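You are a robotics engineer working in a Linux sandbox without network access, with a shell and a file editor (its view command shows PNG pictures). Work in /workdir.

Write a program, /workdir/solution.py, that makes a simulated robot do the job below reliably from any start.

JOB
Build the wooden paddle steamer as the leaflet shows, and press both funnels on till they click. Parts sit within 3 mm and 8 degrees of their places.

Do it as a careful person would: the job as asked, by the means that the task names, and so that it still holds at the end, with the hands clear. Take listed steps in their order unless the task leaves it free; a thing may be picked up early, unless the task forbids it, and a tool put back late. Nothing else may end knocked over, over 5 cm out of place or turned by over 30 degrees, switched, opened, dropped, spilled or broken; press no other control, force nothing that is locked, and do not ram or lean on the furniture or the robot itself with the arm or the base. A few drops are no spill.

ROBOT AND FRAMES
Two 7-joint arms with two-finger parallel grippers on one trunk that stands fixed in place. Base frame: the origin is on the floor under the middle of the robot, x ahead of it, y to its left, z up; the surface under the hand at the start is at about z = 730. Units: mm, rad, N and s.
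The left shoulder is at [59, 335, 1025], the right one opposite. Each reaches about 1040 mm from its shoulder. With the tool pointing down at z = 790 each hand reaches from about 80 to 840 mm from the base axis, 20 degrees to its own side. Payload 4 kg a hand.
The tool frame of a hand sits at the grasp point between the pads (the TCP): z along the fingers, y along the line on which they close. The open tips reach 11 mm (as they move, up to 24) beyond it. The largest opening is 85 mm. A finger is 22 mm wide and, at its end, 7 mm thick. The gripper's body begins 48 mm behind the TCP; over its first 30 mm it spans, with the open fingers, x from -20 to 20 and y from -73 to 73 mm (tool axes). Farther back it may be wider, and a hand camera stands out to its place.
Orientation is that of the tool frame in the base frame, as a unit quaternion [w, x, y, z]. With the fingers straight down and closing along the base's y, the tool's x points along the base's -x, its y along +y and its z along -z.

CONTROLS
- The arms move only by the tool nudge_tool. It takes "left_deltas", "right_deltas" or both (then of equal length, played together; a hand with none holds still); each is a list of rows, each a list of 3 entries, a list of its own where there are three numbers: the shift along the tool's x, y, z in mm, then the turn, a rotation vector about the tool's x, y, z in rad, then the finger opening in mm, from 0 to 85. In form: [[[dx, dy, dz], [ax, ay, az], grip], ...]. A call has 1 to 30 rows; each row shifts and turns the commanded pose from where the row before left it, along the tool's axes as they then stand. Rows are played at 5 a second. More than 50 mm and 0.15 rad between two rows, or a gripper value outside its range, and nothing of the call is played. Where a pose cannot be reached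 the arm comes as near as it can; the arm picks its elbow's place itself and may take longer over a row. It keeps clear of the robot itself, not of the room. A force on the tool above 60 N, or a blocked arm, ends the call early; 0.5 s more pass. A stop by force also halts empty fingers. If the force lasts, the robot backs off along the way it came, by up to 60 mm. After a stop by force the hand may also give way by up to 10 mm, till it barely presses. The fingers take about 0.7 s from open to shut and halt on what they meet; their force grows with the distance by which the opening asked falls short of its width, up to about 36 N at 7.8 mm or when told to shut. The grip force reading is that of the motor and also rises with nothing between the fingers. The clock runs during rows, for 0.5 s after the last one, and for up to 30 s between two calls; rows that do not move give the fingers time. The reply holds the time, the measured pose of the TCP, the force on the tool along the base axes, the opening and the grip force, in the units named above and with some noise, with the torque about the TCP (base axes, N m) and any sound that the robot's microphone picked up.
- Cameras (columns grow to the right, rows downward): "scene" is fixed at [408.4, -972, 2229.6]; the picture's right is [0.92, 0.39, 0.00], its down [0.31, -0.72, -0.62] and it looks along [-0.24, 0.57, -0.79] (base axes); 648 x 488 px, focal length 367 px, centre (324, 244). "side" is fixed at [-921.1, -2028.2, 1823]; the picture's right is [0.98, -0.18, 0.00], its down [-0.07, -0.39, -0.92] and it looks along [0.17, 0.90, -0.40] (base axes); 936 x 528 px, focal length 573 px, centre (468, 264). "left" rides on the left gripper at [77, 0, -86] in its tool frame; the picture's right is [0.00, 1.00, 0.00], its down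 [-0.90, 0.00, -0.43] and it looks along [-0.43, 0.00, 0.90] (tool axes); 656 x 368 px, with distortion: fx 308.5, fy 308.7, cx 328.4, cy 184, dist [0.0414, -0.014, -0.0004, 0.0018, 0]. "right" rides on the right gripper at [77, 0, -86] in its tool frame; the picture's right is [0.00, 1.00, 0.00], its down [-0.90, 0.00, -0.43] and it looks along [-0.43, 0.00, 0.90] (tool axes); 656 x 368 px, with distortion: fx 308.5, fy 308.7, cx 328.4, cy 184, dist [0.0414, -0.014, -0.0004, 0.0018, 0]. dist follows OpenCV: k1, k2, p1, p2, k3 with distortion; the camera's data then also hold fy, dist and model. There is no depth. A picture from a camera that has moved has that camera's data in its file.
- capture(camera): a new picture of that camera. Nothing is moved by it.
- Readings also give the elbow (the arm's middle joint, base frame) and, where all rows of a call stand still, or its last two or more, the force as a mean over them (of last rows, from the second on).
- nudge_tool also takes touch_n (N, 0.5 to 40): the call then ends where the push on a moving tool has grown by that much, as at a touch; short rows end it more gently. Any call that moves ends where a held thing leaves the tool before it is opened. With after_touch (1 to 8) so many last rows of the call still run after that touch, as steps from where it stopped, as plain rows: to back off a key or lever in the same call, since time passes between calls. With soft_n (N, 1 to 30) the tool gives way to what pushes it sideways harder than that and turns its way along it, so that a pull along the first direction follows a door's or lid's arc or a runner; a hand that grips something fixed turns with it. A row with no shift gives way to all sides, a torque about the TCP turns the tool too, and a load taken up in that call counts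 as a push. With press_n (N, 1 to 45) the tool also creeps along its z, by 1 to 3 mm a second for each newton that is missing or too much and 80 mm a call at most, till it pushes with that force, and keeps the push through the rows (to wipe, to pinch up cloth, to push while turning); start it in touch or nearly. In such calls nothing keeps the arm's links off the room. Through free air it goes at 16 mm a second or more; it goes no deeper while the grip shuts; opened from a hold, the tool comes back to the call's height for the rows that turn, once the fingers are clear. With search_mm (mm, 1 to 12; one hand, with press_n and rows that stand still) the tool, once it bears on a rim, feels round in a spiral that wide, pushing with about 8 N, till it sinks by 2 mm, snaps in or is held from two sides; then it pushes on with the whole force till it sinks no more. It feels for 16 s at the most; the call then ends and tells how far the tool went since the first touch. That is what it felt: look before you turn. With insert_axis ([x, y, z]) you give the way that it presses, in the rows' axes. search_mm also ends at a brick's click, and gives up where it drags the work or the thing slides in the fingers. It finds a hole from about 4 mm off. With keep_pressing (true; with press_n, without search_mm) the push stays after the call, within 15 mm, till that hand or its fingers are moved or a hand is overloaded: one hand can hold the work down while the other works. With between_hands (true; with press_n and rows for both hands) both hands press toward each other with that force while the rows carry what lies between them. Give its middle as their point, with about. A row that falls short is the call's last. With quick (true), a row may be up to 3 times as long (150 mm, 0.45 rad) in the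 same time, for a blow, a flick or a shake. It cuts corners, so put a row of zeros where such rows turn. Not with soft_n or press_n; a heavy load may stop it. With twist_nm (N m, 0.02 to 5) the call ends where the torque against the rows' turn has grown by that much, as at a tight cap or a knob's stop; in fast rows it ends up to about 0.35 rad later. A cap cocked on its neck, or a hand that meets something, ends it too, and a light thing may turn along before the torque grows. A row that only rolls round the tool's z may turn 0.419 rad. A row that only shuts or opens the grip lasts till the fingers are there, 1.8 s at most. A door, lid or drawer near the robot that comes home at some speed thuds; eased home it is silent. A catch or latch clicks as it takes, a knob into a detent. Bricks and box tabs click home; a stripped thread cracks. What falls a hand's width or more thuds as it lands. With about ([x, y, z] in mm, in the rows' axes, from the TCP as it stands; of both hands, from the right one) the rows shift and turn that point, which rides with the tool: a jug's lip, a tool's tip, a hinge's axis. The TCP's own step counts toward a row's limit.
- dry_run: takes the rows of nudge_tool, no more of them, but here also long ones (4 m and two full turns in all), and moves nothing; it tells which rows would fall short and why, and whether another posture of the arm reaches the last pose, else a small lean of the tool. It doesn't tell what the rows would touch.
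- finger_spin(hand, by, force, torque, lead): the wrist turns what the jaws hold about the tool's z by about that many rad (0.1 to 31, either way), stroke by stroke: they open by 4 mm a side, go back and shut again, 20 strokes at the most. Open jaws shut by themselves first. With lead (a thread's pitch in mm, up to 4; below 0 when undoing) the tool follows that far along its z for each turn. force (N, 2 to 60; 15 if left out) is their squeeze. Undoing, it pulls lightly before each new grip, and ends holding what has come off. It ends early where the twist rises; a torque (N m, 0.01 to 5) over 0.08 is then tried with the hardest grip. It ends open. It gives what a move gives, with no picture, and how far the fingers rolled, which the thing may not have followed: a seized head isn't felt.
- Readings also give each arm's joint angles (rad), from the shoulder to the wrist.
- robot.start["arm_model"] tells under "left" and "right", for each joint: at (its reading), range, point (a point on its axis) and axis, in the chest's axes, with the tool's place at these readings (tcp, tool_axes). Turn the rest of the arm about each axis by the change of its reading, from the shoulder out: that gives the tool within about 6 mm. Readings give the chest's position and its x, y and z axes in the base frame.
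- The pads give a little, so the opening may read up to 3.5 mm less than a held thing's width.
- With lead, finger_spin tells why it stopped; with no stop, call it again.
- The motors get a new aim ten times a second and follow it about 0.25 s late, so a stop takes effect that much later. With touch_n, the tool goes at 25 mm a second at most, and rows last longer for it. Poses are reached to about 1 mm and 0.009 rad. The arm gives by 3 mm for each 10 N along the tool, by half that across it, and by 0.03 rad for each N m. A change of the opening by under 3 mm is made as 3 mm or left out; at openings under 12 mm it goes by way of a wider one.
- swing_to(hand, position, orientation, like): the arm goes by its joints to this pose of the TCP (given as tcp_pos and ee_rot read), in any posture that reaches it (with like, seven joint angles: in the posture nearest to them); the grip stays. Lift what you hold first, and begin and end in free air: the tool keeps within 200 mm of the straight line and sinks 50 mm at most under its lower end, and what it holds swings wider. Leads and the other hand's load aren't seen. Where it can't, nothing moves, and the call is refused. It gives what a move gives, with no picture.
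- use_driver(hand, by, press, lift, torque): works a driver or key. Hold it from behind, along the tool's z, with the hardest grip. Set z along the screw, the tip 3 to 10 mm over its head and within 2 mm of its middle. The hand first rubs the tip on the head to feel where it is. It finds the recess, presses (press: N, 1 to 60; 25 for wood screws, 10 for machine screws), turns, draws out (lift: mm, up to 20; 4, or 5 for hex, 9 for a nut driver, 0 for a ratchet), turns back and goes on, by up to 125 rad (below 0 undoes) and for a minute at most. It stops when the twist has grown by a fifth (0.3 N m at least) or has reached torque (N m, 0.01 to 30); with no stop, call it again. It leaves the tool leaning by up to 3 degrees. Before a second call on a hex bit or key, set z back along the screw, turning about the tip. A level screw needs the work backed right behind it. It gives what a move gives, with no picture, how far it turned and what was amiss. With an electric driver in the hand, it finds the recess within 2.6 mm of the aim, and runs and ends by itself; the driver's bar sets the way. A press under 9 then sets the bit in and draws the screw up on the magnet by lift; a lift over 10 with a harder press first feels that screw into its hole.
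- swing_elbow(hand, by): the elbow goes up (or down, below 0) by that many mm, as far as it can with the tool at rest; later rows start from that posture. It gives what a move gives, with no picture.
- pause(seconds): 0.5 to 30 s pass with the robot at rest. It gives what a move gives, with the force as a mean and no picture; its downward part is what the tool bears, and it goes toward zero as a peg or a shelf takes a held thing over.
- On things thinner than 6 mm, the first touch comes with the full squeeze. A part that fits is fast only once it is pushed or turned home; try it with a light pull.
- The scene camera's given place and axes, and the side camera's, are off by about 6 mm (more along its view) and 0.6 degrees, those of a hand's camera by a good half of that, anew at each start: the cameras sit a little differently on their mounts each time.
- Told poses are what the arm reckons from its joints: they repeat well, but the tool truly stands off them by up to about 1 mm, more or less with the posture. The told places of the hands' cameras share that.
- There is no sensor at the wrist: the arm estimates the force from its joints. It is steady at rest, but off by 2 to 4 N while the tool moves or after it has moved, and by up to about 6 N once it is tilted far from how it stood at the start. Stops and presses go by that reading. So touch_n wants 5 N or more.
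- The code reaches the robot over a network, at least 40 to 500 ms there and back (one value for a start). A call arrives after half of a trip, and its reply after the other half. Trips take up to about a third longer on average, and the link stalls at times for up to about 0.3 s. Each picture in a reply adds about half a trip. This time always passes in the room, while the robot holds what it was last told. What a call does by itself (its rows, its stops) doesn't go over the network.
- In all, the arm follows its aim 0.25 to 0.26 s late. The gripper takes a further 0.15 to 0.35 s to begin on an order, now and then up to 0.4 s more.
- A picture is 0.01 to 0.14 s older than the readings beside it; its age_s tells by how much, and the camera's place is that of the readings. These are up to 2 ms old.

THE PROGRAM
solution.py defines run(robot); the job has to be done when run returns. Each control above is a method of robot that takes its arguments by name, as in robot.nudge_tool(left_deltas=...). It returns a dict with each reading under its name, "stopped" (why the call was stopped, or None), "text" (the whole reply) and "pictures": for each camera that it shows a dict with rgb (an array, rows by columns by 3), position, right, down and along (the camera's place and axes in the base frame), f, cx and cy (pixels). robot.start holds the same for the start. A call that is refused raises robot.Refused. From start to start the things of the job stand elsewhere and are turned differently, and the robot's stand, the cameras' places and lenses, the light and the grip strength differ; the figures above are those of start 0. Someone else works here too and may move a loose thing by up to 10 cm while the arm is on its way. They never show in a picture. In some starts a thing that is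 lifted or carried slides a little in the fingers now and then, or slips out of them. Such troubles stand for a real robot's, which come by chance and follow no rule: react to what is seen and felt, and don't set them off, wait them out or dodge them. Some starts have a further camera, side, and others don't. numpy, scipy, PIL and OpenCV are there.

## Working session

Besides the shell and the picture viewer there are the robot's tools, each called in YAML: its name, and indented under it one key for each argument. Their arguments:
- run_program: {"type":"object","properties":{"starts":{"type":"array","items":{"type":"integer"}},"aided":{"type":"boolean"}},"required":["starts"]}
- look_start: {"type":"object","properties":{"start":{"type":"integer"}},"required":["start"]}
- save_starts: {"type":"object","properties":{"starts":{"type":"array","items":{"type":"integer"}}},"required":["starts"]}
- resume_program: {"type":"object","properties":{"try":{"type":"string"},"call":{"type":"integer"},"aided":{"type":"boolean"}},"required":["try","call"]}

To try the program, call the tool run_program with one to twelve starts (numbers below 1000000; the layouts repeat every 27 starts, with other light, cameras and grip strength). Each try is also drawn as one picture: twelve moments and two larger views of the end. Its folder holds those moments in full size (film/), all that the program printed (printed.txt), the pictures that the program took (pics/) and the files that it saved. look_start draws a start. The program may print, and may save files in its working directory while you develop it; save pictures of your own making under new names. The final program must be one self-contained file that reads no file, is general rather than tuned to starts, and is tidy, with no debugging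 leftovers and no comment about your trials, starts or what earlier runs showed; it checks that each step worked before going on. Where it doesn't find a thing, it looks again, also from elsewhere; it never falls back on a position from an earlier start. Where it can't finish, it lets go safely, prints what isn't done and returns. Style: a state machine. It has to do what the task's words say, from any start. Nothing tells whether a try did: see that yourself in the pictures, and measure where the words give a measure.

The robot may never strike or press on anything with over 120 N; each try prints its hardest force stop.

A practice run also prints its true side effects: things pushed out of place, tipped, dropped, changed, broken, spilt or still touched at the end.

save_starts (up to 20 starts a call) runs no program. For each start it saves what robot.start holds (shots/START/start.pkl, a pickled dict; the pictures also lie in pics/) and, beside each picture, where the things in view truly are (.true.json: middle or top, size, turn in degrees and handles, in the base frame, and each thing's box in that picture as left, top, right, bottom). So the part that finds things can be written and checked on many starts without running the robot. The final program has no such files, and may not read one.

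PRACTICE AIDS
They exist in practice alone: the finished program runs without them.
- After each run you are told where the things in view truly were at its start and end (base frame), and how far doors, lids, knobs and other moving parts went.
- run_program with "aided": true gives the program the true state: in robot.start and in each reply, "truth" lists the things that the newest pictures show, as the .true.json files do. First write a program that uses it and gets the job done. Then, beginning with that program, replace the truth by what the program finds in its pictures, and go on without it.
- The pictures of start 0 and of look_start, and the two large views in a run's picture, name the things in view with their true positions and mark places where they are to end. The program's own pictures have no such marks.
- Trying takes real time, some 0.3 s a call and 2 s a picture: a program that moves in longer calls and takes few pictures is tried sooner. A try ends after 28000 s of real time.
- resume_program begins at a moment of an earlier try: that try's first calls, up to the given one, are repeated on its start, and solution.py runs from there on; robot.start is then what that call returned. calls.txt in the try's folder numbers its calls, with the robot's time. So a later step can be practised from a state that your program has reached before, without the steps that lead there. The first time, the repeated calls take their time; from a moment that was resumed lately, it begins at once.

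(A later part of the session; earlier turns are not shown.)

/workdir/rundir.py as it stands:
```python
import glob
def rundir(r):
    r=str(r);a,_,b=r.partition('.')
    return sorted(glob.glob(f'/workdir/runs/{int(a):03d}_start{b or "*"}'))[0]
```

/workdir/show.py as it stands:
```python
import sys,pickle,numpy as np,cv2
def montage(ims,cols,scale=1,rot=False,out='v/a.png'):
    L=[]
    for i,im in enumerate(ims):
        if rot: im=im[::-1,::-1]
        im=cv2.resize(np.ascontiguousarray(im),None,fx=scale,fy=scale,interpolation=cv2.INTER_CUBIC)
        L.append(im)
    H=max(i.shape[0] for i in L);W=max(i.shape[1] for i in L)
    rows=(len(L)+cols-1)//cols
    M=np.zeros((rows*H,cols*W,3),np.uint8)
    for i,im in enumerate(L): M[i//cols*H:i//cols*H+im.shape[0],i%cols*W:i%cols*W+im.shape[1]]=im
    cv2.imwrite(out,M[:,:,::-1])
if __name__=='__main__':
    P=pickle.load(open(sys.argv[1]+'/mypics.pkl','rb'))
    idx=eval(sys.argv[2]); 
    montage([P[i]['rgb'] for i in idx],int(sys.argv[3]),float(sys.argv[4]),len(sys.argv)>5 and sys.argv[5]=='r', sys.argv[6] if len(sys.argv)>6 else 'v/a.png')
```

```bash
cd /workdir && cat src/e_arm.py; cat src/b_models.py
```

```text
# ---------------------------------------------------------------- one arm

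ELBOW_UP = [0.0, 0.4, 0.0, 1.5, 0.0, 1.25, 0.0]


class Trouble(Exception):
    """A step did not work out."""


class Arm:
    """An arm with its gripper and camera, moved by poses in the base frame."""

    def __init__(self, robot, name, side):
        self.robot, self.name, self.side = robot, name, side
        start = robot.start
        self.shoulder = start["chest position"] + start["arm_model"][name]["point"][1] @ np.array(start["chest axes"])
        self.clicked = False
        self.read(start)
        self.opening = min(self.width, FULL_OPENING)
        self.told_mount = self.mount = inv(self.pose) @ camera_frame(start["pictures"][name])
        self.board_tint = USUAL_BOARD_TINT

    def read(self, reply):
        w, x, y, z = reply[self.name + "_ee_rot"]
        self.pose = frame(reply[self.name + "_tcp_pos"], Rotation.from_quat([x, y, z, w]).as_matrix())
        self.width = max(reply[self.name + "_grip_width"], 0.0)
        self.force = np.array(reply[self.name + "_wrist_force"])
        self.clicked |= any(sound in str(reply.get("heard")) for sound in ("snap", "click"))
        self.holding = self.width > 4 and reply[self.name + "_grasp_force"] > 8
        self.joints = reply[self.name + "_joint angles"]
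        wound = bearing(self, self.pose) - self.side * self.joints[6]
        self.spin = wound + wrapped(spin_and_lean(self.pose[:3, :3])[0] - wound)

    def look(self):
        return View(self.robot.capture(camera=self.name)["pictures"][self.name], self)

    def rows(self, poses, step, turn, slack=1.5):
        """Rows for a path, as few as keep within slack of it."""
        rows, here, skipped = [], self.pose, []
        for pose, following in zip(poses, list(poses[1:]) + [None]):
            skipped.append(pose[:3, 3] - here[:3, 3])
            if following is not None:
                distance, rotation = apart(here, following)
                off = np.linalg.norm(np.cross(skipped, unit(following[:3, 3] - here[:3, 3])), axis=1).max()
                if distance <= step and rotation <= turn and off <= slack:
                    continue
            distance, rotation = apart(here, pose)
            count = int(np.ceil(max(distance / step, rotation / turn, 1e-6)))
            spin = rotvec(here[:3, :3].T @ pose[:3, :3]) / count
            for i in range(count):
                shift = (here[:3, :3] @ rot(i * spin)).T @ skipped[-1] / count
                rows.append([shift.tolist(), spin.tolist(), float(self.opening)])
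            here, skipped = pose, []
        return rows

    def reaches(self, poses):
        """Whether a dry run finds all of a path in reach."""
        rows = self.rows(poses, 200, 0.7, slack=8)
        if len(rows) > 30:
            rows = self.rows(poses, 400, 1.2, slack=30)[:30]
        text = self.robot.dry_run(**{self.name + "_deltas": rows})["text"]
        if "fall short" in text: note("dry run:", text[:300])  #D
        return "fall short" not in text

    def play(self, rows, **options):
        """Play rows till they are done or something stops them; returns the last reply."""
        for first in range(0, len(rows), 30):
            loaded = self.holding and self.opening == 0
            reply = self.robot.nudge_tool(**{self.name + "_deltas": rows[first:first + 30]}, **options)
            self.read(reply)
            if loaded and not self.holding:
                raise Trouble("the part slipped out of the fingers")
            if reply["stopped"]:
                break
        return reply

    def move(self, *poses, step=45.0):
        reply = self.play(self.rows(poses, step, 0.145))
        if reply["stopped"]:
            raise Trouble(f"the {self.name} arm was {reply['stopped']}")

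    def swing(self, pose):
        """Go by the joints to a pose, into the posture that leaves them most room to turn."""
        x, y, z, w = Rotation.from_matrix(pose[:3, :3]).as_quat()
        self.read(self.robot.swing_to(hand=self.name, position=pose[:3, 3].tolist(), orientation=[w, x, y, z], like=ELBOW_UP))

    def rise(self, height, step=20.0):
        self.move(*[within_reach(self, shifted(self.pose, EZ * z)) for z in np.linspace(0, height, 6)[1:]], step=step)

    def feel(self, *poses, step, force):
        """Move slowly; returns whether a touch ended the move."""
        return bool(self.play(self.rows(poses, step, 0.03), touch_n=force)["stopped"])

    def stand(self, count=1, **options):
        return self.play([[[0, 0, 0], [0, 0, 0], float(self.opening)]] * count, **options)

    def open_to(self, opening):
        self.opening = float(np.clip(opening, 0, FULL_OPENING))
        self.stand()

    def push_down(self, force, count=5, **options):
        self.stand(count, press_n=force, insert_axis=(-self.pose[2, :3]).tolist(), **options)
        note("push", force, options, (LAST.get("stopped") or "")[32:70], self.force, round(self.pose[2, 3], 1))  #D

    def as_told(self, view, T):
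        """A pose for the tool, found in the picture just taken, in terms of the arm's own readings."""
        return self.pose @ inv(view.tool) @ T


# ---------------------------------------------------------------- the hand and the kit

TABLE = 730.0
BOARD_THICKNESS = 9.0
DECK = 52.0
HOLDER_HEIGHT = 22.0
PAD_LENGTH, PAD_WIDTH = 36.5, 22.0
FULL_OPENING = 85


def tip_reach(opening):
    """How far the finger tips stand beyond the TCP; the linkage swings them forward as they shut."""
    return np.sqrt(57.5 ** 2 - (opening / 2 - 5.7) ** 2) - 33.4


@lru_cache(maxsize=None)
def hand_shape(opening):
    """The gripper, its camera and the wrist in the tool frame, at a whole number of millimetres."""
    half, tip = opening / 2, tip_reach(opening)
    crank = np.radians(-7 + 46 * (1 - opening / FULL_OPENING))
    knuckle = np.array([30.6 + 31.7 * np.cos(crank), -83.5 + 31.7 * np.sin(crank)])
    joint, heel = np.array([half + 7.5, tip - 43.5]), np.array([half + 25.5, tip - 50.5])
    shape = Shape(1.5, grain=4.0, skin=-1.2)

    def plate(side, thickness, outline):
        outline = np.asarray(outline, float)
        outline = outline[ConvexHull(outline).vertices] * (side, 1)
        shape.loft([np.c_[np.full(len(outline), x), outline] for x in (-thickness, thickness)], "black", edges=False)

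    def link(*ends):
        return np.vstack([circle(r, *end, n=8) for end, r in ends])

    for side in (-1, 1):
        plate(side, 11, oblong(half, half + 7, tip - PAD_LENGTH, tip))
        plate(side, 8, oblong(half + 7, half + 13, tip - 40, tip - 6))
        plate(side, 15, link((joint, 7), (heel, 6.5)))
        plate(side, 14, link((heel, 6.5), (knuckle, 8)))
        plate(side, 14, link((joint, 6), ((13.2, -77.5), 7)))
        plate(side, 20, link((0.6 * joint + 0.4 * np.array([13.2, -77.5]), 6), ((13.2, -77.5), 7)))
        plate(side, 8, link(((30.6, -83.5), 8), (knuckle, 8)))
        strip = oblong(side * (half + 1.3), side * (half + 6.6), tip - 36.0, tip - 2.2)
        shape.mark(np.c_[np.full(4, 11.0), strip], EX, "white")
    plate(1, 15, [(-20, -48), (20, -48), (42, -80), (38, -100), (-38, -100), (-42, -80)])
    shape.turned([(38, -98), (38, -140)], "black", n=12, edges=False)
    shape.turned([(42, -140), (46, -240), (46, -355)], "white", n=12, edges=False)
    shape.prism(oblong(-57, -30, -19, 19), -117, -78, "black", edges=False)
    shape.prism(oblong(33, 83, -48, 48), -160, -137, "white", edges=False)
    shape.done()
    in_sight = list(shape.solids)
    shape.prism(oblong(60, 100, -17, 17), -113, -80, "black", edges=False)
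    shape.solids = in_sight
    return shape


def hull_shape():
    shape = Shape(3.0)
    deck = mirrored([(-200.2, 12.4), (-196.3, 22.2), (-186.5, 31.1), (-168.1, 38.3), (-137.8, 41.3), (87.2, 41.3),
                     (120, 37.3), (155.3, 27.2), (182.2, 14.3), (200.2, 2.4)])
    stripe = at(deck * (0.993, 0.968), DECK - 6)
    shape.prism(oblong(-204.8, 204.8, -59.9, 59.9), 0, 10.3, "brown")
    shape.loft([at(deck * (0.94, 0.8), 10), stripe], "black", edges=False)
    shape.loft([stripe, at(deck, DECK)], "white", cap="deck")

    def pin(x, y, radius, height):
        profile = [(radius, DECK), (radius, DECK + height - 1.7), (radius - 1.2, DECK + height)]
        shape.turned(profile, "wood", x, y, n=12)

    for side in (-1, 1):
        sponson = np.array([(-61.7, 41.2), (61.7, 41.2), (43.4, 69.4), (-43.4, 69.4)]) * (1, side)
        shape.prism(sponson, DECK - 6, DECK, "black", edges=False).mark(at(sponson, DECK + 0.06), EZ, "black")
        for x in (-20, 20):
            pin(x, 58 * side, 3.0, 9)
    for x, radius, height in ((-139, 2.9, 9), (-111, 2.9, 9), (-58, 3.85, 62), (-16, 3.85, 62), (160, 2.9, 11.5)):
        pin(x, 0, radius, height)
    shape.loft([at(square(h, 52), DECK + z) for h, z in ((4, 0), (4, 54.2), (2.8, 56))], "wood")
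    for x in (-180, 120):
        shape.mark(at(circle(2.85, x, 0, 12), DECK + 0.06), EZ, "black")
    return shape.done()


def plank_shape(half_length, half_width, height, colour):
    """The saloon and the sun deck: square aft, rounded forward, with holes for the three posts."""
    nose = [(half_length - 18.7 * (1 - np.sin(t)), half_width * np.cos(t)) for t in np.linspace(0, 1.55, 9)]
    shape = Shape().prism(mirrored([(-half_length, half_width)] + nose), 0, height, colour)
    for z, normal in ((0, -EZ), (height, EZ)):
        for hole in (circle(3.95, -61, 0, 16), circle(3.95, -19, 0, 16), square(4.1, 49)):
            shape.mark(at(hole, z), normal, "black")
    return shape


def saloon_shape():
    shape = plank_shape(85.2, 25.2, 30, "white")
    for i, side in product(range(9), (-1, 1)):
        window = oblong(-75.2, -66.7, 12.9, 22.4) + (15.48 * i, 0)
        shape.mark(np.insert(window, 1, 25.2 * side, axis=1), side * EY, "black")
    return shape.done()


def funnel_shape():
    shape = Shape(2.0).turned([(13, z) for z in (0, 44, 50, 61.9)], ["yellow", "red", "black"], n=32)
    return shape.mark(at(circle(4.2, n=12), 0), -EZ, "black").done()


def wheelhouse_shape():
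    shape = Shape(2.0).prism(square(18.1), 0, 28.3, "white").prism(square(20), 28.3, 31.6, "green")
    for quarter, i in product(range(4), (-1, 0, 1)):
        R = rot(EZ * quarter * np.pi / 2)
        window = oblong(-3.1, 3.1, 13.2, 21.6) + (11.05 * i, 0)
        shape.mark(np.insert(window, 0, 18.1, axis=1) @ R.T, R @ EX, "black")
    return shape.mark(at(square(4.2), 0), -EZ, "black").done()


def paddle_box_shape():
    arc = np.linspace(0, np.pi, 13)
    arch = np.vstack([(37.8, 0), np.c_[37.8 * np.cos(arc), 5.9 + 32.1 * np.sin(arc)], (-37.8, 0)])
    shape = Shape(2.0).loft([np.insert(arch, 1, y, axis=1) for y in (-10.9, 10.9)], "black")
    for side in (-1, 1):
        ray = np.insert(oblong(-1.2, 1.2, 9.45, 29.4), 1, 11.35 * side, axis=1)
        for turn in np.arange(-4, 5) * np.pi / 10:
            shape.mark(ray @ rot(EY * turn).T * (1, 1, 0.91) + 5.45 * EZ, side * EY, "white")
        sun = np.maximum(circle(6.5, 0, 6.25, 14), (-7, 2))
        shape.mark(np.insert(sun, 1, 11.45 * side, axis=1), side * EY, "yellow")
    return shape.done()


def lifeboat_shape():
    half = [(0, 11.85), (9.3, 11.1), (17.1, 9.25), (23.3, 6.85), (27.9, 4.2), (30.8, 0.3)]
    outline = mirrored([(-x, y) for x, y in half[:0:-1]] + half)
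    shape = Shape(2.0).loft([at(outline * 0.952, 0), at(outline, 18)], "orange")
    for x in (-11.05, 11.05):
        shape.mark(at(oblong(x - 1.33, x + 1.33, -10.7, 10.7), 18.65), EZ, "white")
    return shape.done()


def capstan_shape():
    shape = Shape(1.5)
    for radius, z0, z1 in ((8.95, 0, 3), (6.8, 3, 17.5), (9, 17.5, 20.4)):
        shape.turned([(radius, z0), (radius, z1)], "green")
    return shape.mark(at(circle(3, n=12), 0), -EZ, "black").done()


def staff_shape(foot, head, height):
    """A pole on a collar, with a peg under it. The origin is where the collar bears on the deck."""
    shape = Shape(2.0, grain=1.5).turned([(1.9, -14), (2.8, -12.5), (2.8, 0)], "wood", n=12)
    return shape.turned([(6.9, 0), (6.9, 18)], "wood").turned([(foot, 18), (head, height)], "wood", n=12)


def mast_shape():
    return staff_shape(3.3, 2.8, 105).turned([(8.1, 63), (8.1, 76.5)], "white").done()


def with_flag(shape):
    return shape.loft([[(-2.2, y, 44.5), (-2.2, y, 60.2), (-24, y, 52.4)] for y in (-0.9, 0.9)], "red").done()


def leaflet_shape():
    """The leaflet on its stand; the origin is the middle of its lower edge, and it leans along y."""
    face = np.array([(-211, 0, 3), (211, 0, 3), (211, 152, 266), (-211, 152, 266)], float)
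    foot, normal = np.vstack([face[:2], face[1::-1] + 0.35 * (face[2] - face[1])]), unit((0, -263, 152))
    shape = Shape(6.0, grain=3.0).loft([face, face + (0, 5, -3)], [None], edges=False)
    shape.lines += [(foot[i - 1], foot[i], normal, normal, True) for i in range(3)]
    return shape.mark(foot, normal, "white", edges=False).done()


def patch(across, width, span, heights, within=np.inf):
    """Where the pads may bear: the axis they close along, the width there and points midway between them."""
    along = np.cross(across, EZ)
    grid = product(np.arange(-span, span + 0.1, 2.0), np.arange(heights[0], heights[1] + 0.1, 1.0))
    return across, width, np.array([u * along + z * EZ for u, z in grid if np.hypot(u, z) <= within])


class Kind:
    """A sort of thing: its shape, the number of turns about z that leave it alike (0 if round),
    where it may be gripped and how deep it goes onto its pins."""

    def __init__(self, name, shape, fold, patches=(), depth=0.0):
        self.name, self.shape, self.fold, self.patches, self.depth = name, shape, fold, patches, depth
        self.turns = even_turns(fold or 24)
        self.peg = -shape.corners[:, 2].min()

    def usual(self, pose):
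        """Of a lying thing's poses that look the same, always the one with the same side up."""
        if not self.fold:
            return pose @ yawed(np.arctan2(pose[2, 1], pose[2, 0]))
        return max(pose @ self.turns, key=lambda alike: alike[2, 0] + 0.4 * alike[2, 1])

    @cached_property
    def attitudes(self):
        """The ways in which the thing can rest on a flat top, the most upright first."""
        planes, centre = ConvexHull(self.shape.corners).equations, self.shape.mass_centre
        heights = -(planes[:, :3] @ centre + planes[:, 3])
        feet = centre + heights[:, None] * planes[:, :3]
        steady = ((feet @ planes[:, :3].T + planes[:, 3]).max(1) < 0.05) & (heights < 2.6 * heights.min())
        ups = []
        for k in sorted(np.flatnonzero(steady), key=lambda k: (round(heights[k], 1), abs(planes[k, 1]))):
            up = self.usual(frame(R=levelling(-planes[k, :3])))[2, :3]
            if all(angle(up, other) > 0.7 for other in ups):
                ups.append(up)
        return [levelling(up) for up in sorted(ups, key=lambda up: -up[2])]

    @cached_property
    def slants(self):
        """Ways in which it can lean on another, evenly spread."""
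        step = 2.1 if self.peg else 0.4
        return [rot(tilt * EY) @ rot(turn * EZ) for tilt in np.arange(0.35, 3, 0.35)
                for turn in (np.arange(0, 2 * np.pi / self.fold, step / np.sin(tilt)) if self.fold else [0])]


HULL = Kind("hull", hull_shape(), 1)
BOARD = Kind("board", Shape(8.0, grain=2.0).prism(oblong(-380, 380, -162.5, 162.5), -BOARD_THICKNESS, 0, "blue").done(), 2)
LEAFLET_STAND = Kind("leaflet", leaflet_shape(), 1)
HOLDER = Kind("mast holder", Shape().prism(oblong(-52, 52, -21, 21), 0, HOLDER_HEIGHT, "wood").done(), 2)
SALOON = Kind("saloon block", saloon_shape(), 1, [patch(EY, 50, 42, (1, 29))], 62)
SUN_DECK = Kind("sun deck", plank_shape(91, 28.1, 10, "teak").done(), 1, [patch(EY, 56, 42, (1, 10))], 32)
FUNNEL = Kind("funnel", funnel_shape(), 0, [patch(EY, 26, 0, (1, 61))], 22)
WHEELHOUSE = Kind("wheelhouse", wheelhouse_shape(), 4, [patch(EY, 40, 18, (29, 31)), patch(EY, 36, 16, (1, 26))], 16)
PADDLE_BOX = Kind("paddle box", paddle_box_shape(), 2, [patch(EY, 22, 22, (2, 37), 37), patch(EX, 76, 10, (1, 10))], 9)
LIFEBOAT = Kind("lifeboat", lifeboat_shape(), 2, [patch(EY, 24, 6, (6, 18)), patch(EX, 61, 0, (8, 18))], 9)
CAPSTAN = Kind("capstan", capstan_shape(), 0, [patch(EY, 18, 0, (1, 20))], 11.5)
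MAST = Kind("mast", mast_shape(), 0, [patch(EY, 16, 0, (63, 77)), patch(EY, 14, 0, (1, 18))], 14)
FLAGSTAFF = Kind("flagstaff", with_flag(staff_shape(2.2, 2, 62.2)), 1,
                 [patch(rot(EZ * a) @ EY, 14, 0, (1, 18)) for a in np.radians(np.arange(-80, 91, 10))], 14)
FLAG = with_flag(Shape(1.0))

# The leaflet's steps 2 to 8: what goes where, in the hull's frame (x to the bow, z up from the board).
STEPS = [
    [(SALOON, (3, 0, DECK))],
    [(SUN_DECK, (3, 0, DECK + 30))],
    [(FUNNEL, (-58, 0, DECK + 40)), (FUNNEL, (-16, 0, DECK + 40))],
    [(WHEELHOUSE, (52, 0, DECK + 40))],
    [(PADDLE_BOX, (0, 58, DECK)), (PADDLE_BOX, (0, -58, DECK))],
    [(CAPSTAN, (160, 0, DECK)), (LIFEBOAT, (-125, 0, DECK))],
    [(MAST, (120, 0, DECK)), (FLAGSTAFF, (-180, 0, DECK))],
]
```

```bash
cd /workdir && cat runs/035_start56/printed.txt; ls runs/035_start56/pics | grep png | tr '\n' ' '; sed -n 255,312p runs/035_start56/calls.txt | cut -c1-170; cat pv.py; cat src/z_dev.py
```

```text
inspect: the lifeboat has left its place
The steamer is built.
000_left.png 000_right.png 000_scene.png 000_side.png 009_right.png 013_right.png 016_right.png 021_right.png 027_left.png 031_left.png 034_left.png 038_left.png 044_left.png 048_left.png 053_left.png 056_left.png 060_left.png 065_left.png 070_left.png 074_left.png 078_left.png 081_left.png 084_left.png 089_left.png 095_left.png 098_left.png 103_left.png 105_left.png 113_left.png 121_right.png 124_right.png 129_right.png 131_right.png 139_right.png 145_right.png 148_right.png 152_right.png 155_right.png 158_right.png 162_right.png 170_left.png 173_left.png 178_left.png 180_left.png 183_left.png 188_left.png 192_left.png 195_left.png 200_left.png 202_left.png 205_left.png 209_left.png 217_right.png 220_right.png 224_right.png 226_right.png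 230_right.png 234_right.png 242_left.png 245_left.png 250_left.png 252_left.png 256_left.png 260_left.png 265_left.png 269_left.png 273_left.png 275_left.png 278_left.png 282_left.png 288_left.png 291_left.png 295_left.png 297_left.png 301_left.png 305_left.png 309_left.png 312_left.png 315_left.png 319_left.png 322_left.png 325_left.png 331_left.png 334_left.png 338_left.png 347_left.png 352_left.png 355_left.png 360_left.png 363_left.png 367_left.png 377_left.png 380_left.png 383_left.png 388_left.png 392_left.png 396_left.png 398_left.png 401_left.png 405_left.png 409_left.png 412_left.png 415_left.png 255 425.9 s nudge_tool
256 426.0 s capture
257 427.6 s nudge_tool
258 429.2 s nudge_tool
259 433.2 s nudge_tool
260 433.4 s capture
261 435.2 s nudge_tool
262 435.4 s capture
263 438.6 s nudge_tool
264 440.1 s nudge_tool
265 440.2 s capture
266 442.1 s nudge_tool
267 443.1 s nudge_tool
268 444.3 s nudge_tool
269 444.4 s capture
270 445.8 s dry_run
271 446.6 s nudge_tool
272 451.2 s nudge_tool
273 451.4 s capture
274 451.6 s dry_run
275 454.9 s nudge_tool
276 455.0 s capture
277 455.3 s dry_run
278 458.8 s nudge_tool
279 458.9 s capture
280 459.5 s dry_run
281 465.3 s nudge_tool
282 465.5 s capture
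283 465.7 s dry_run
284 469.6 s nudge_tool
285 469.7 s capture
286 469.9 s dry_run
287 474.1 s nudge_tool
288 474.3 s capture
289 488.6 s dry_run
290 488.7 s dry_run
291 489.5 s nudge_tool
292 491.7 s nudge_tool
293 491.9 s capture
294 492.9 s nudge_tool
295 496.5 s nudge_tool
296 496.6 s capture
297 498.5 s nudge_tool
298 499.5 s nudge_tool
299 501.4 s nudge_tool
300 501.5 s capture
301 502.6 s nudge_tool
302 505.0 s nudge_tool
303 506.2 s nudge_tool
304 507.2 s nudge_tool
305 508.5 s nudge_tool
306 508.7 s dry_run
307 509.5 s nudge_tool
308 514.1 s nudge_tool
309 514.2 s capture
310 514.5 s dry_run
311 514.6 s dry_run
312 520.2 s nudge_tool
import sys,glob,cv2,numpy as np
from show import montage
from rundir import rundir
F=sorted(glob.glob(rundir(sys.argv[1])+'/pics/*.png'));ims=[]
for f in eval('F'+sys.argv[2]) if ':' in sys.argv[2] else [f for f in F if int(f.split('/')[-1][:3]) in eval(sys.argv[2])]:
    im=(255*(cv2.imread(f)[...,::-1]/255)**.8).astype('u1').copy();cv2.putText(im,f.split('/')[-1][:5],(3,28),0,1,(255,255,0),2);ims.append(im)
montage(ims,int(sys.argv[3]),float(sys.argv[4]))


import pickle, time, traceback
np.set_printoptions(suppress=True, linewidth=200, precision=2)
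LAST, LOG, VERBOSE = {}, [], []
CLOCK = [0, 0.0]
def note(*a):
    line = " ".join(map(str, [f"[{CLOCK[0]} {CLOCK[1]:.0f}s]"] + [round(float(x), 2) if isinstance(x, (float, np.floating)) else x for x in a]))
    LOG.append(line)
    if VERBOSE or str(a[0]).startswith(("END", "INJECT")): print(line[:170], flush=True)
def show(T):
    return "(%.1f %.1f %.1f|%.1f %.1f %.1f)" % (*T[:3, 3], *np.degrees(rotvec(T[:3, :3])))
def extra(reply):
    known = ("time_s", "left_", "right_", "chest", "truth", "left joints", "right joints")
    return [l[:110] for l in reply["text"].splitlines() if l.strip() and not l.startswith(known)]
class recorded:
    log = []
    def __init__(s, robot):
        s.robot, s.start, s.Refused = robot, robot.start, robot.Refused
        if len(s.start.get("pictures") or ()) < 3:
            s.start = dict(robot.pause(seconds=0.5))
            s.start["pictures"] = {h: robot.capture(camera=h)["pictures"][h] for h in ("left", "right")}
            s.start["arm_model"] = robot.start.get("arm_model") or {h: {"point": np.array([[0, 0, 0], [59, 335 * g, 0]])} for h, g in (("left", 1), ("right", -1))}
        s.keep("start", {}, s.start)
    def keep(s, name, args, reply):
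        r = dict(reply)
        r["pictures"] = {c: {k: v for k, v in p.items() if k != "rgb"} for c, p in (reply.get("pictures") or {}).items()}
        s.log.append((name, args, r))
    def __getattr__(s, name):
        def call(**args):
            reply = getattr(s.robot, name)(**args)
            CLOCK[0] += 1; CLOCK[1] = reply.get("time_s", CLOCK[1])
            LAST.clear(); LAST.update(reply)
            s.keep(name, args, reply)
            if name == "nudge_tool" and ("heard" in reply or any(w in reply["text"].lower() for w in ("reach", "left the", "short"))): note("!", extra(reply))
            return reply
        return call
DROP = {}
DROPPED = {}
def inject(job, hover):
    arm, kind = job.arm, job.part.kind
    key = len(job.scene.seated())
    rng = np.random.default_rng([key, int(abs(job.scene.board.pose[1, 3]) * 10)])
    if key in DROPPED or rng.random() >= DROP.get(kind.name, 0): return
    DROPPED[key] = 1
    rows = arm.rows(job.path(arm, arm.pose, hover, job.plan.grip.width, job.held), 45, 0.145)
    rows = rows[:max(2, int(len(rows) * rng.uniform(0.15, 0.75)))]
    for r in rows[-2:]: r[2] = min(85.0, job.plan.grip.width + 10.0)
    note("INJECT", kind.name, len(rows))
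    arm.play(rows)
KEPT = dict(views={}, fits={})
def keep_fits():
    global agreement
    names = {id(k.shape): k.name for k in list(KIT) + [HULL, BOARD, LEAFLET_STAND]}
    ag, lk = agreement, Arm.look
    def agreement(shape, T, view, others):
        r = ag(shape, T, view, others)
        KEPT["fits"].setdefault(CLOCK[0], []).append((names[id(shape)], T, view.number, [(names[id(a)], b) for a, b in others], r))
        return r
    def look(arm):
        v = lk(arm); v.number = CLOCK[0]
        KEPT["views"][v.number] = dict(arm=arm.name, mount=arm.mount, told=arm.told_mount, width=min(round(arm.width), 85), tint=arm.board_tint, pose=arm.pose)
        return v
    Arm.look = look
_run = run
def run(robot):
    t = time.process_time()
    keep_fits()
    try:
        _run(robot)
    except Exception:
        print(traceback.format_exc()[-900:])
    finally:
        note("END cpu", round(time.process_time() - t))
        pickle.dump(recorded.log, open("rec.pkl", "wb"))
        open("log.txt", "w").write("\n".join(LOG) + "\n")
        pickle.dump(KEPT, open("kept.pkl", "wb"))
```

```bash
cd /workdir && python pv.py 35.56 '[252,256,260,265,273,282,288,295,301]' 3 0.9
```

```text
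(no output)
```

View /workdir/v/a.png

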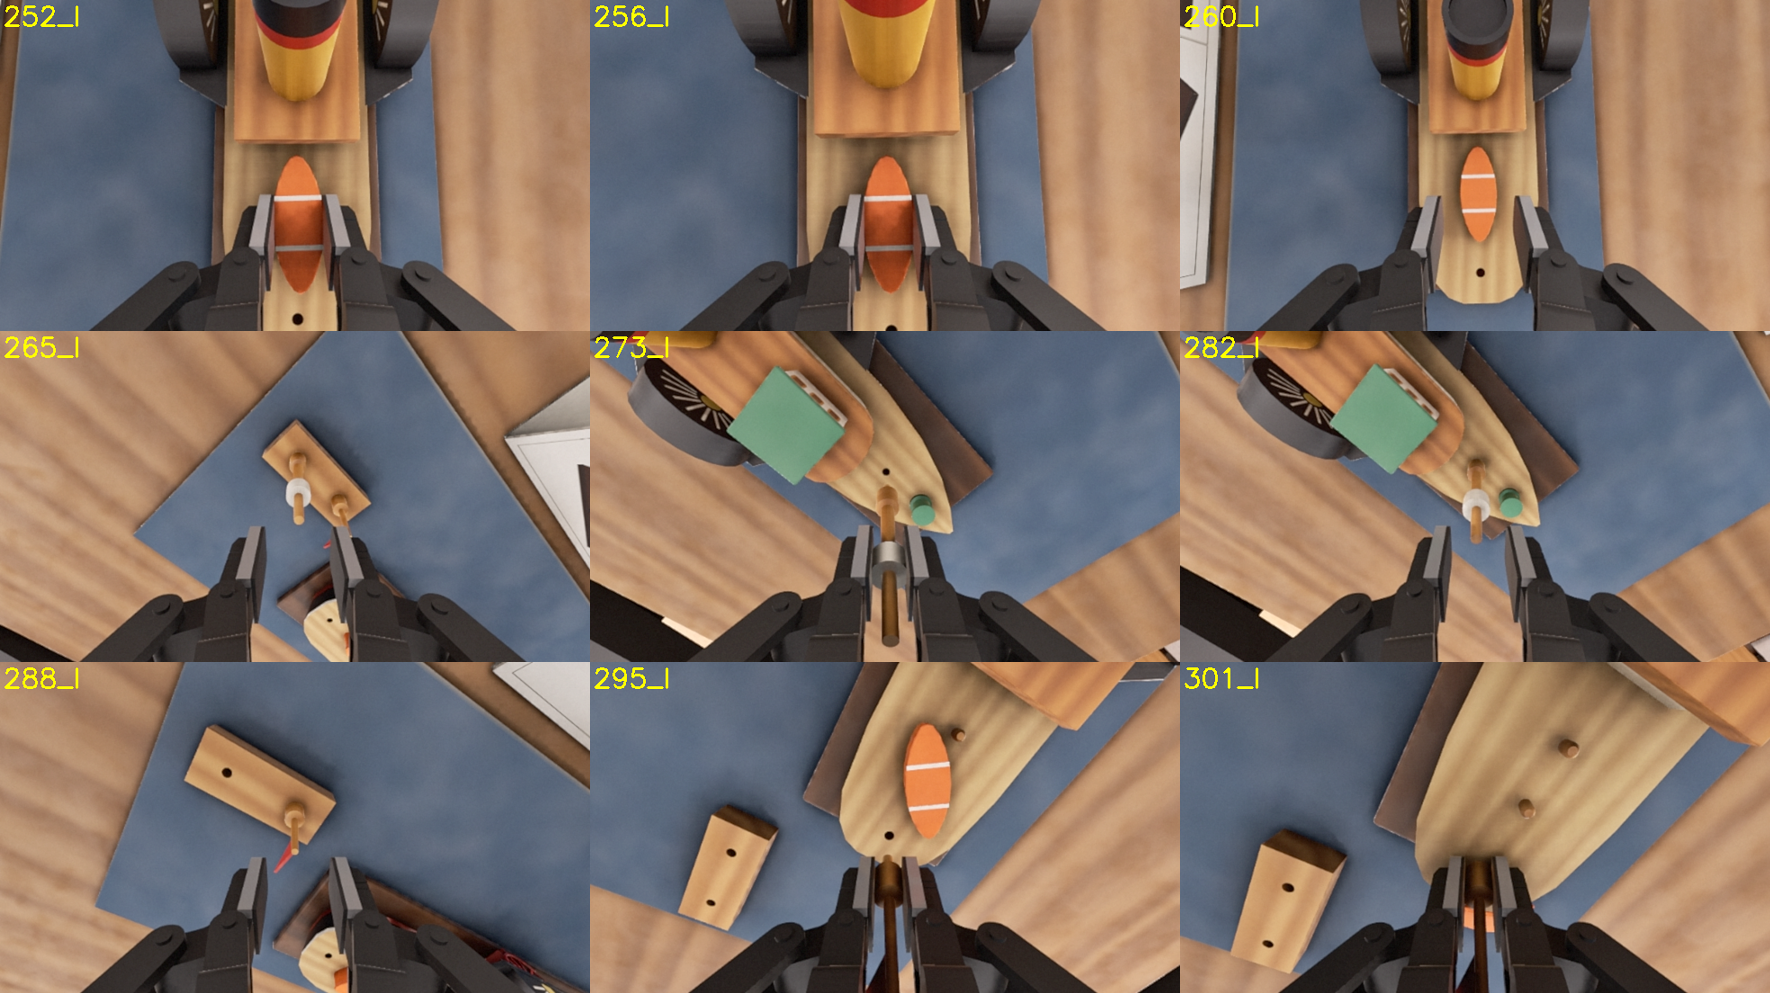

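```bash
cd /workdir && cat rep.py; echo ------; cat rundir.py; echo -----; cat t52.py; echo ----; ls runs/*/kept.pkl | wc -l; ls runs/*/kept.pkl | tr '\n' ' '; nproc
```

```text
"""usage: from rep import *; job=replay(run, upto)"""
from dev import *
from rundir import rundir
class Stop(BaseException): pass
class Replay:
    replay=True
    class Refused(Exception): pass
    def __init__(s,run,upto=10**9):
        s.dir=rundir(run);s.log=pickle.load(open(s.dir+'/rec.pkl','rb'));s.i=0;s.upto=upto
        F=sorted(glob.glob(s.dir+'/pics/*.png'),key=lambda f:int(f.split('/')[-1].split('_')[0]));F=[f for f in F if not f.split('/')[-1].startswith('000')]
        s.files={}
        for i,(n,a,r) in enumerate(s.log):
            for c in r['pictures']: s.files[i,c]=s.dir+f'/pics/000_{c}.png' if i==0 else F.pop(0)
        s.start=s.get(0)
    def get(s,i):
        r=dict(s.log[i][2]);r['pictures']={c:dict(p,rgb=cv2.imread(s.files[i,c])[:,:,::-1].copy()) for c,p in r['pictures'].items()};return r
    def __getattr__(s,name):
        def call(**a):
            if name=='dry_run' and (s.i+1>=len(s.log) or s.log[s.i+1][0]!='dry_run'): return {'text':'every row is in reach','stopped':None}
            s.i+=1
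            while name!='dry_run' and s.i<len(s.log) and s.log[s.i][0]=='dry_run': s.i+=1
            if s.i>min(s.upto,len(s.log)-1): raise Stop()
            if s.log[s.i][0]!=name: print('DIVERGED at',s.i,name,s.log[s.i][0]);raise Stop()
            CLOCK[0]=s.i-1
            return s.get(s.i)
        return call
VIEWS={};FITS={}
_look=Arm.look
def look(self):
    v=_look(self);VIEWS[CLOCK[0]]=v;return v
Arm.look=look
_ag=agreement
import dev
def agreement(shape,T,view,others):
    r=_ag(shape,T,view,others);FITS.setdefault(CLOCK[0],[]).append((shape,T,view,others,r));return r
dev.agreement=agreement
JOB=[]
_init=Job.__init__
def init(s,r): _init(s,r);JOB.append(s)
Job.__init__=init
def replay(run,upto=10**9):
    JOB.clear()
    try: dev._run(Replay(run,upto))
    except (Stop,AttributeError): pass
    return JOB[0]
def crop(c,shape=None,sc=3,pad=25,both=True):
    sh,T,v,o,r=[f for f in FITS[c] if shape is None or f[0] is shape][-1]
    uv=v.project(apply(T,sh.corners));a=np.clip(uv.min(0)-pad,0,v.size).astype(int)*sc;b=np.clip(uv.max(0)+pad,0,v.size).astype(int)*sc
    v2=type('V',(),{})();g=np.clip(255*(np.clip(v.rgb,0,255)/255)**.7,0,255);keep=v.rgb;v.rgb=g
    im=overlay(v,[(sh,T)],sc,o)[a[1]:b[1],a[0]:b[0]].copy();v.rgb=keep
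    cv2.putText(im,'%d %.2f'%(c,r[0]),(3,16),0,.55,(255,255,0),2);return im
if __name__=='__main__': replay(sys.argv[1],int(sys.argv[2]) if len(sys.argv)>2 else 10**9)
------
import glob
def rundir(r):
    r=str(r);a,_,b=r.partition('.')
    return sorted(glob.glob(f'/workdir/runs/{int(a):03d}_start{b or "*"}'))[0]
-----
from tr import *
VERBOSE.clear();best={}
name=sys.argv[1];shape=ALL[name].shape
for r in sys.argv[2:]:
    C=Cache(r);F=[f for c in sorted(C.d['fits']) if c<=35 for f in C.d['fits'][c] if f[0]==name];T=max(F,key=lambda f:f[4][0]*min(f[4][1],.7))[1]
    H=[f for c in sorted(C.d['fits']) if c<=35 for f in C.d['fits'][c] if f[0]=='hull'][-1][1]
    T=min(T@ALL[name].turns,key=lambda P:apart(P,H)[1])
    end=min(int(l[1:].split()[0]) for l in open(rundir(r)+'/log.txt') if '== '+name in l)+9
    for c in sorted(C.d['views']):
        if c>end: break
        v=C.view(c);e=apply(inv(T),v.camera[:3,3])-shape.middle;uv=v.project(apply(T,shape.corners))
        if not v.in_sight(apply(T,shape.corners),[]).all(): continue
        for q in range(4):
            s=(rot(EZ*q*np.pi/2)@EX)@e/np.linalg.norm(e)**2.5
            m=uv.mean(0);h=np.ptp(uv,axis=0).max()*.65
            best.setdefault(q,[]).append((s,cv2.resize(cv2.getRectSubPix(np.clip(v.rgb,0,255).astype('u1'),(int(2*h),)*2,tuple(m)),(220,220),interpolation=cv2.INTER_CUBIC)))
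        C.v.clear()
montage([x[1] for q in range(4) for x in sorted(best[q],key=lambda x:-x[0])[:5]],5,1)
----
76
runs/014_start1/kept.pkl runs/014_start2/kept.pkl runs/014_start3/kept.pkl runs/014_start4/kept.pkl runs/014_start5/kept.pkl runs/014_start6/kept.pkl runs/015_start10/kept.pkl runs/015_start11/kept.pkl runs/015_start12/kept.pkl runs/015_start13/kept.pkl runs/015_start14/kept.pkl runs/015_start7/kept.pkl runs/015_start8/kept.pkl runs/015_start9/kept.pkl runs/016_start11/kept.pkl runs/016_start13/kept.pkl runs/016_start4/kept.pkl runs/016_start9/kept.pkl runs/017_start0/kept.pkl runs/017_start1/kept.pkl runs/017_start2/kept.pkl runs/017_start3/kept.pkl runs/018_start15/kept.pkl runs/018_start16/kept.pkl runs/018_start17/kept.pkl runs/018_start18/kept.pkl runs/018_start19/kept.pkl runs/018_start20/kept.pkl runs/018_start21/kept.pkl runs/018_start22/kept.pkl runs/021_start1/kept.pkl runs/021_start2/kept.pkl runs/021_start21/kept.pkl runs/021_start23/kept.pkl runs/022_start1/kept.pkl runs/022_start3/kept.pkl runs/023_start1/kept.pkl runs/023_start4/kept.pkl runs/023_start5/kept.pkl runs/023_start6/kept.pkl runs/024_start24/kept.pkl runs/024_start25/kept.pkl runs/024_start26/kept.pkl runs/024_start27/kept.pkl runs/024_start28/kept.pkl runs/024_start29/kept.pkl runs/024_start30/kept.pkl runs/024_start31/kept.pkl runs/024_start32/kept.pkl runs/024_start33/kept.pkl runs/024_start34/kept.pkl runs/024_start35/kept.pkl runs/025_start10/kept.pkl runs/025_start11/kept.pkl runs/025_start12/kept.pkl runs/025_start7/kept.pkl runs/025_start8/kept.pkl runs/025_start9/kept.pkl runs/026_start9/kept.pkl runs/027_start9/kept.pkl runs/028_start11/kept.pkl runs/028_start12/kept.pkl runs/028_start7/kept.pkl runs/028_start9/kept.pkl runs/032_start1008/kept.pkl runs/032_start1014/kept.pkl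 runs/032_start102/kept.pkl runs/032_start12/kept.pkl runs/032_start2004/kept.pkl runs/032_start2023/kept.pkl runs/032_start2035/kept.pkl runs/032_start2052/kept.pkl runs/033_start12/kept.pkl runs/033_start7/kept.pkl runs/036_start50/kept.pkl runs/036_start56/kept.pkl 2
```

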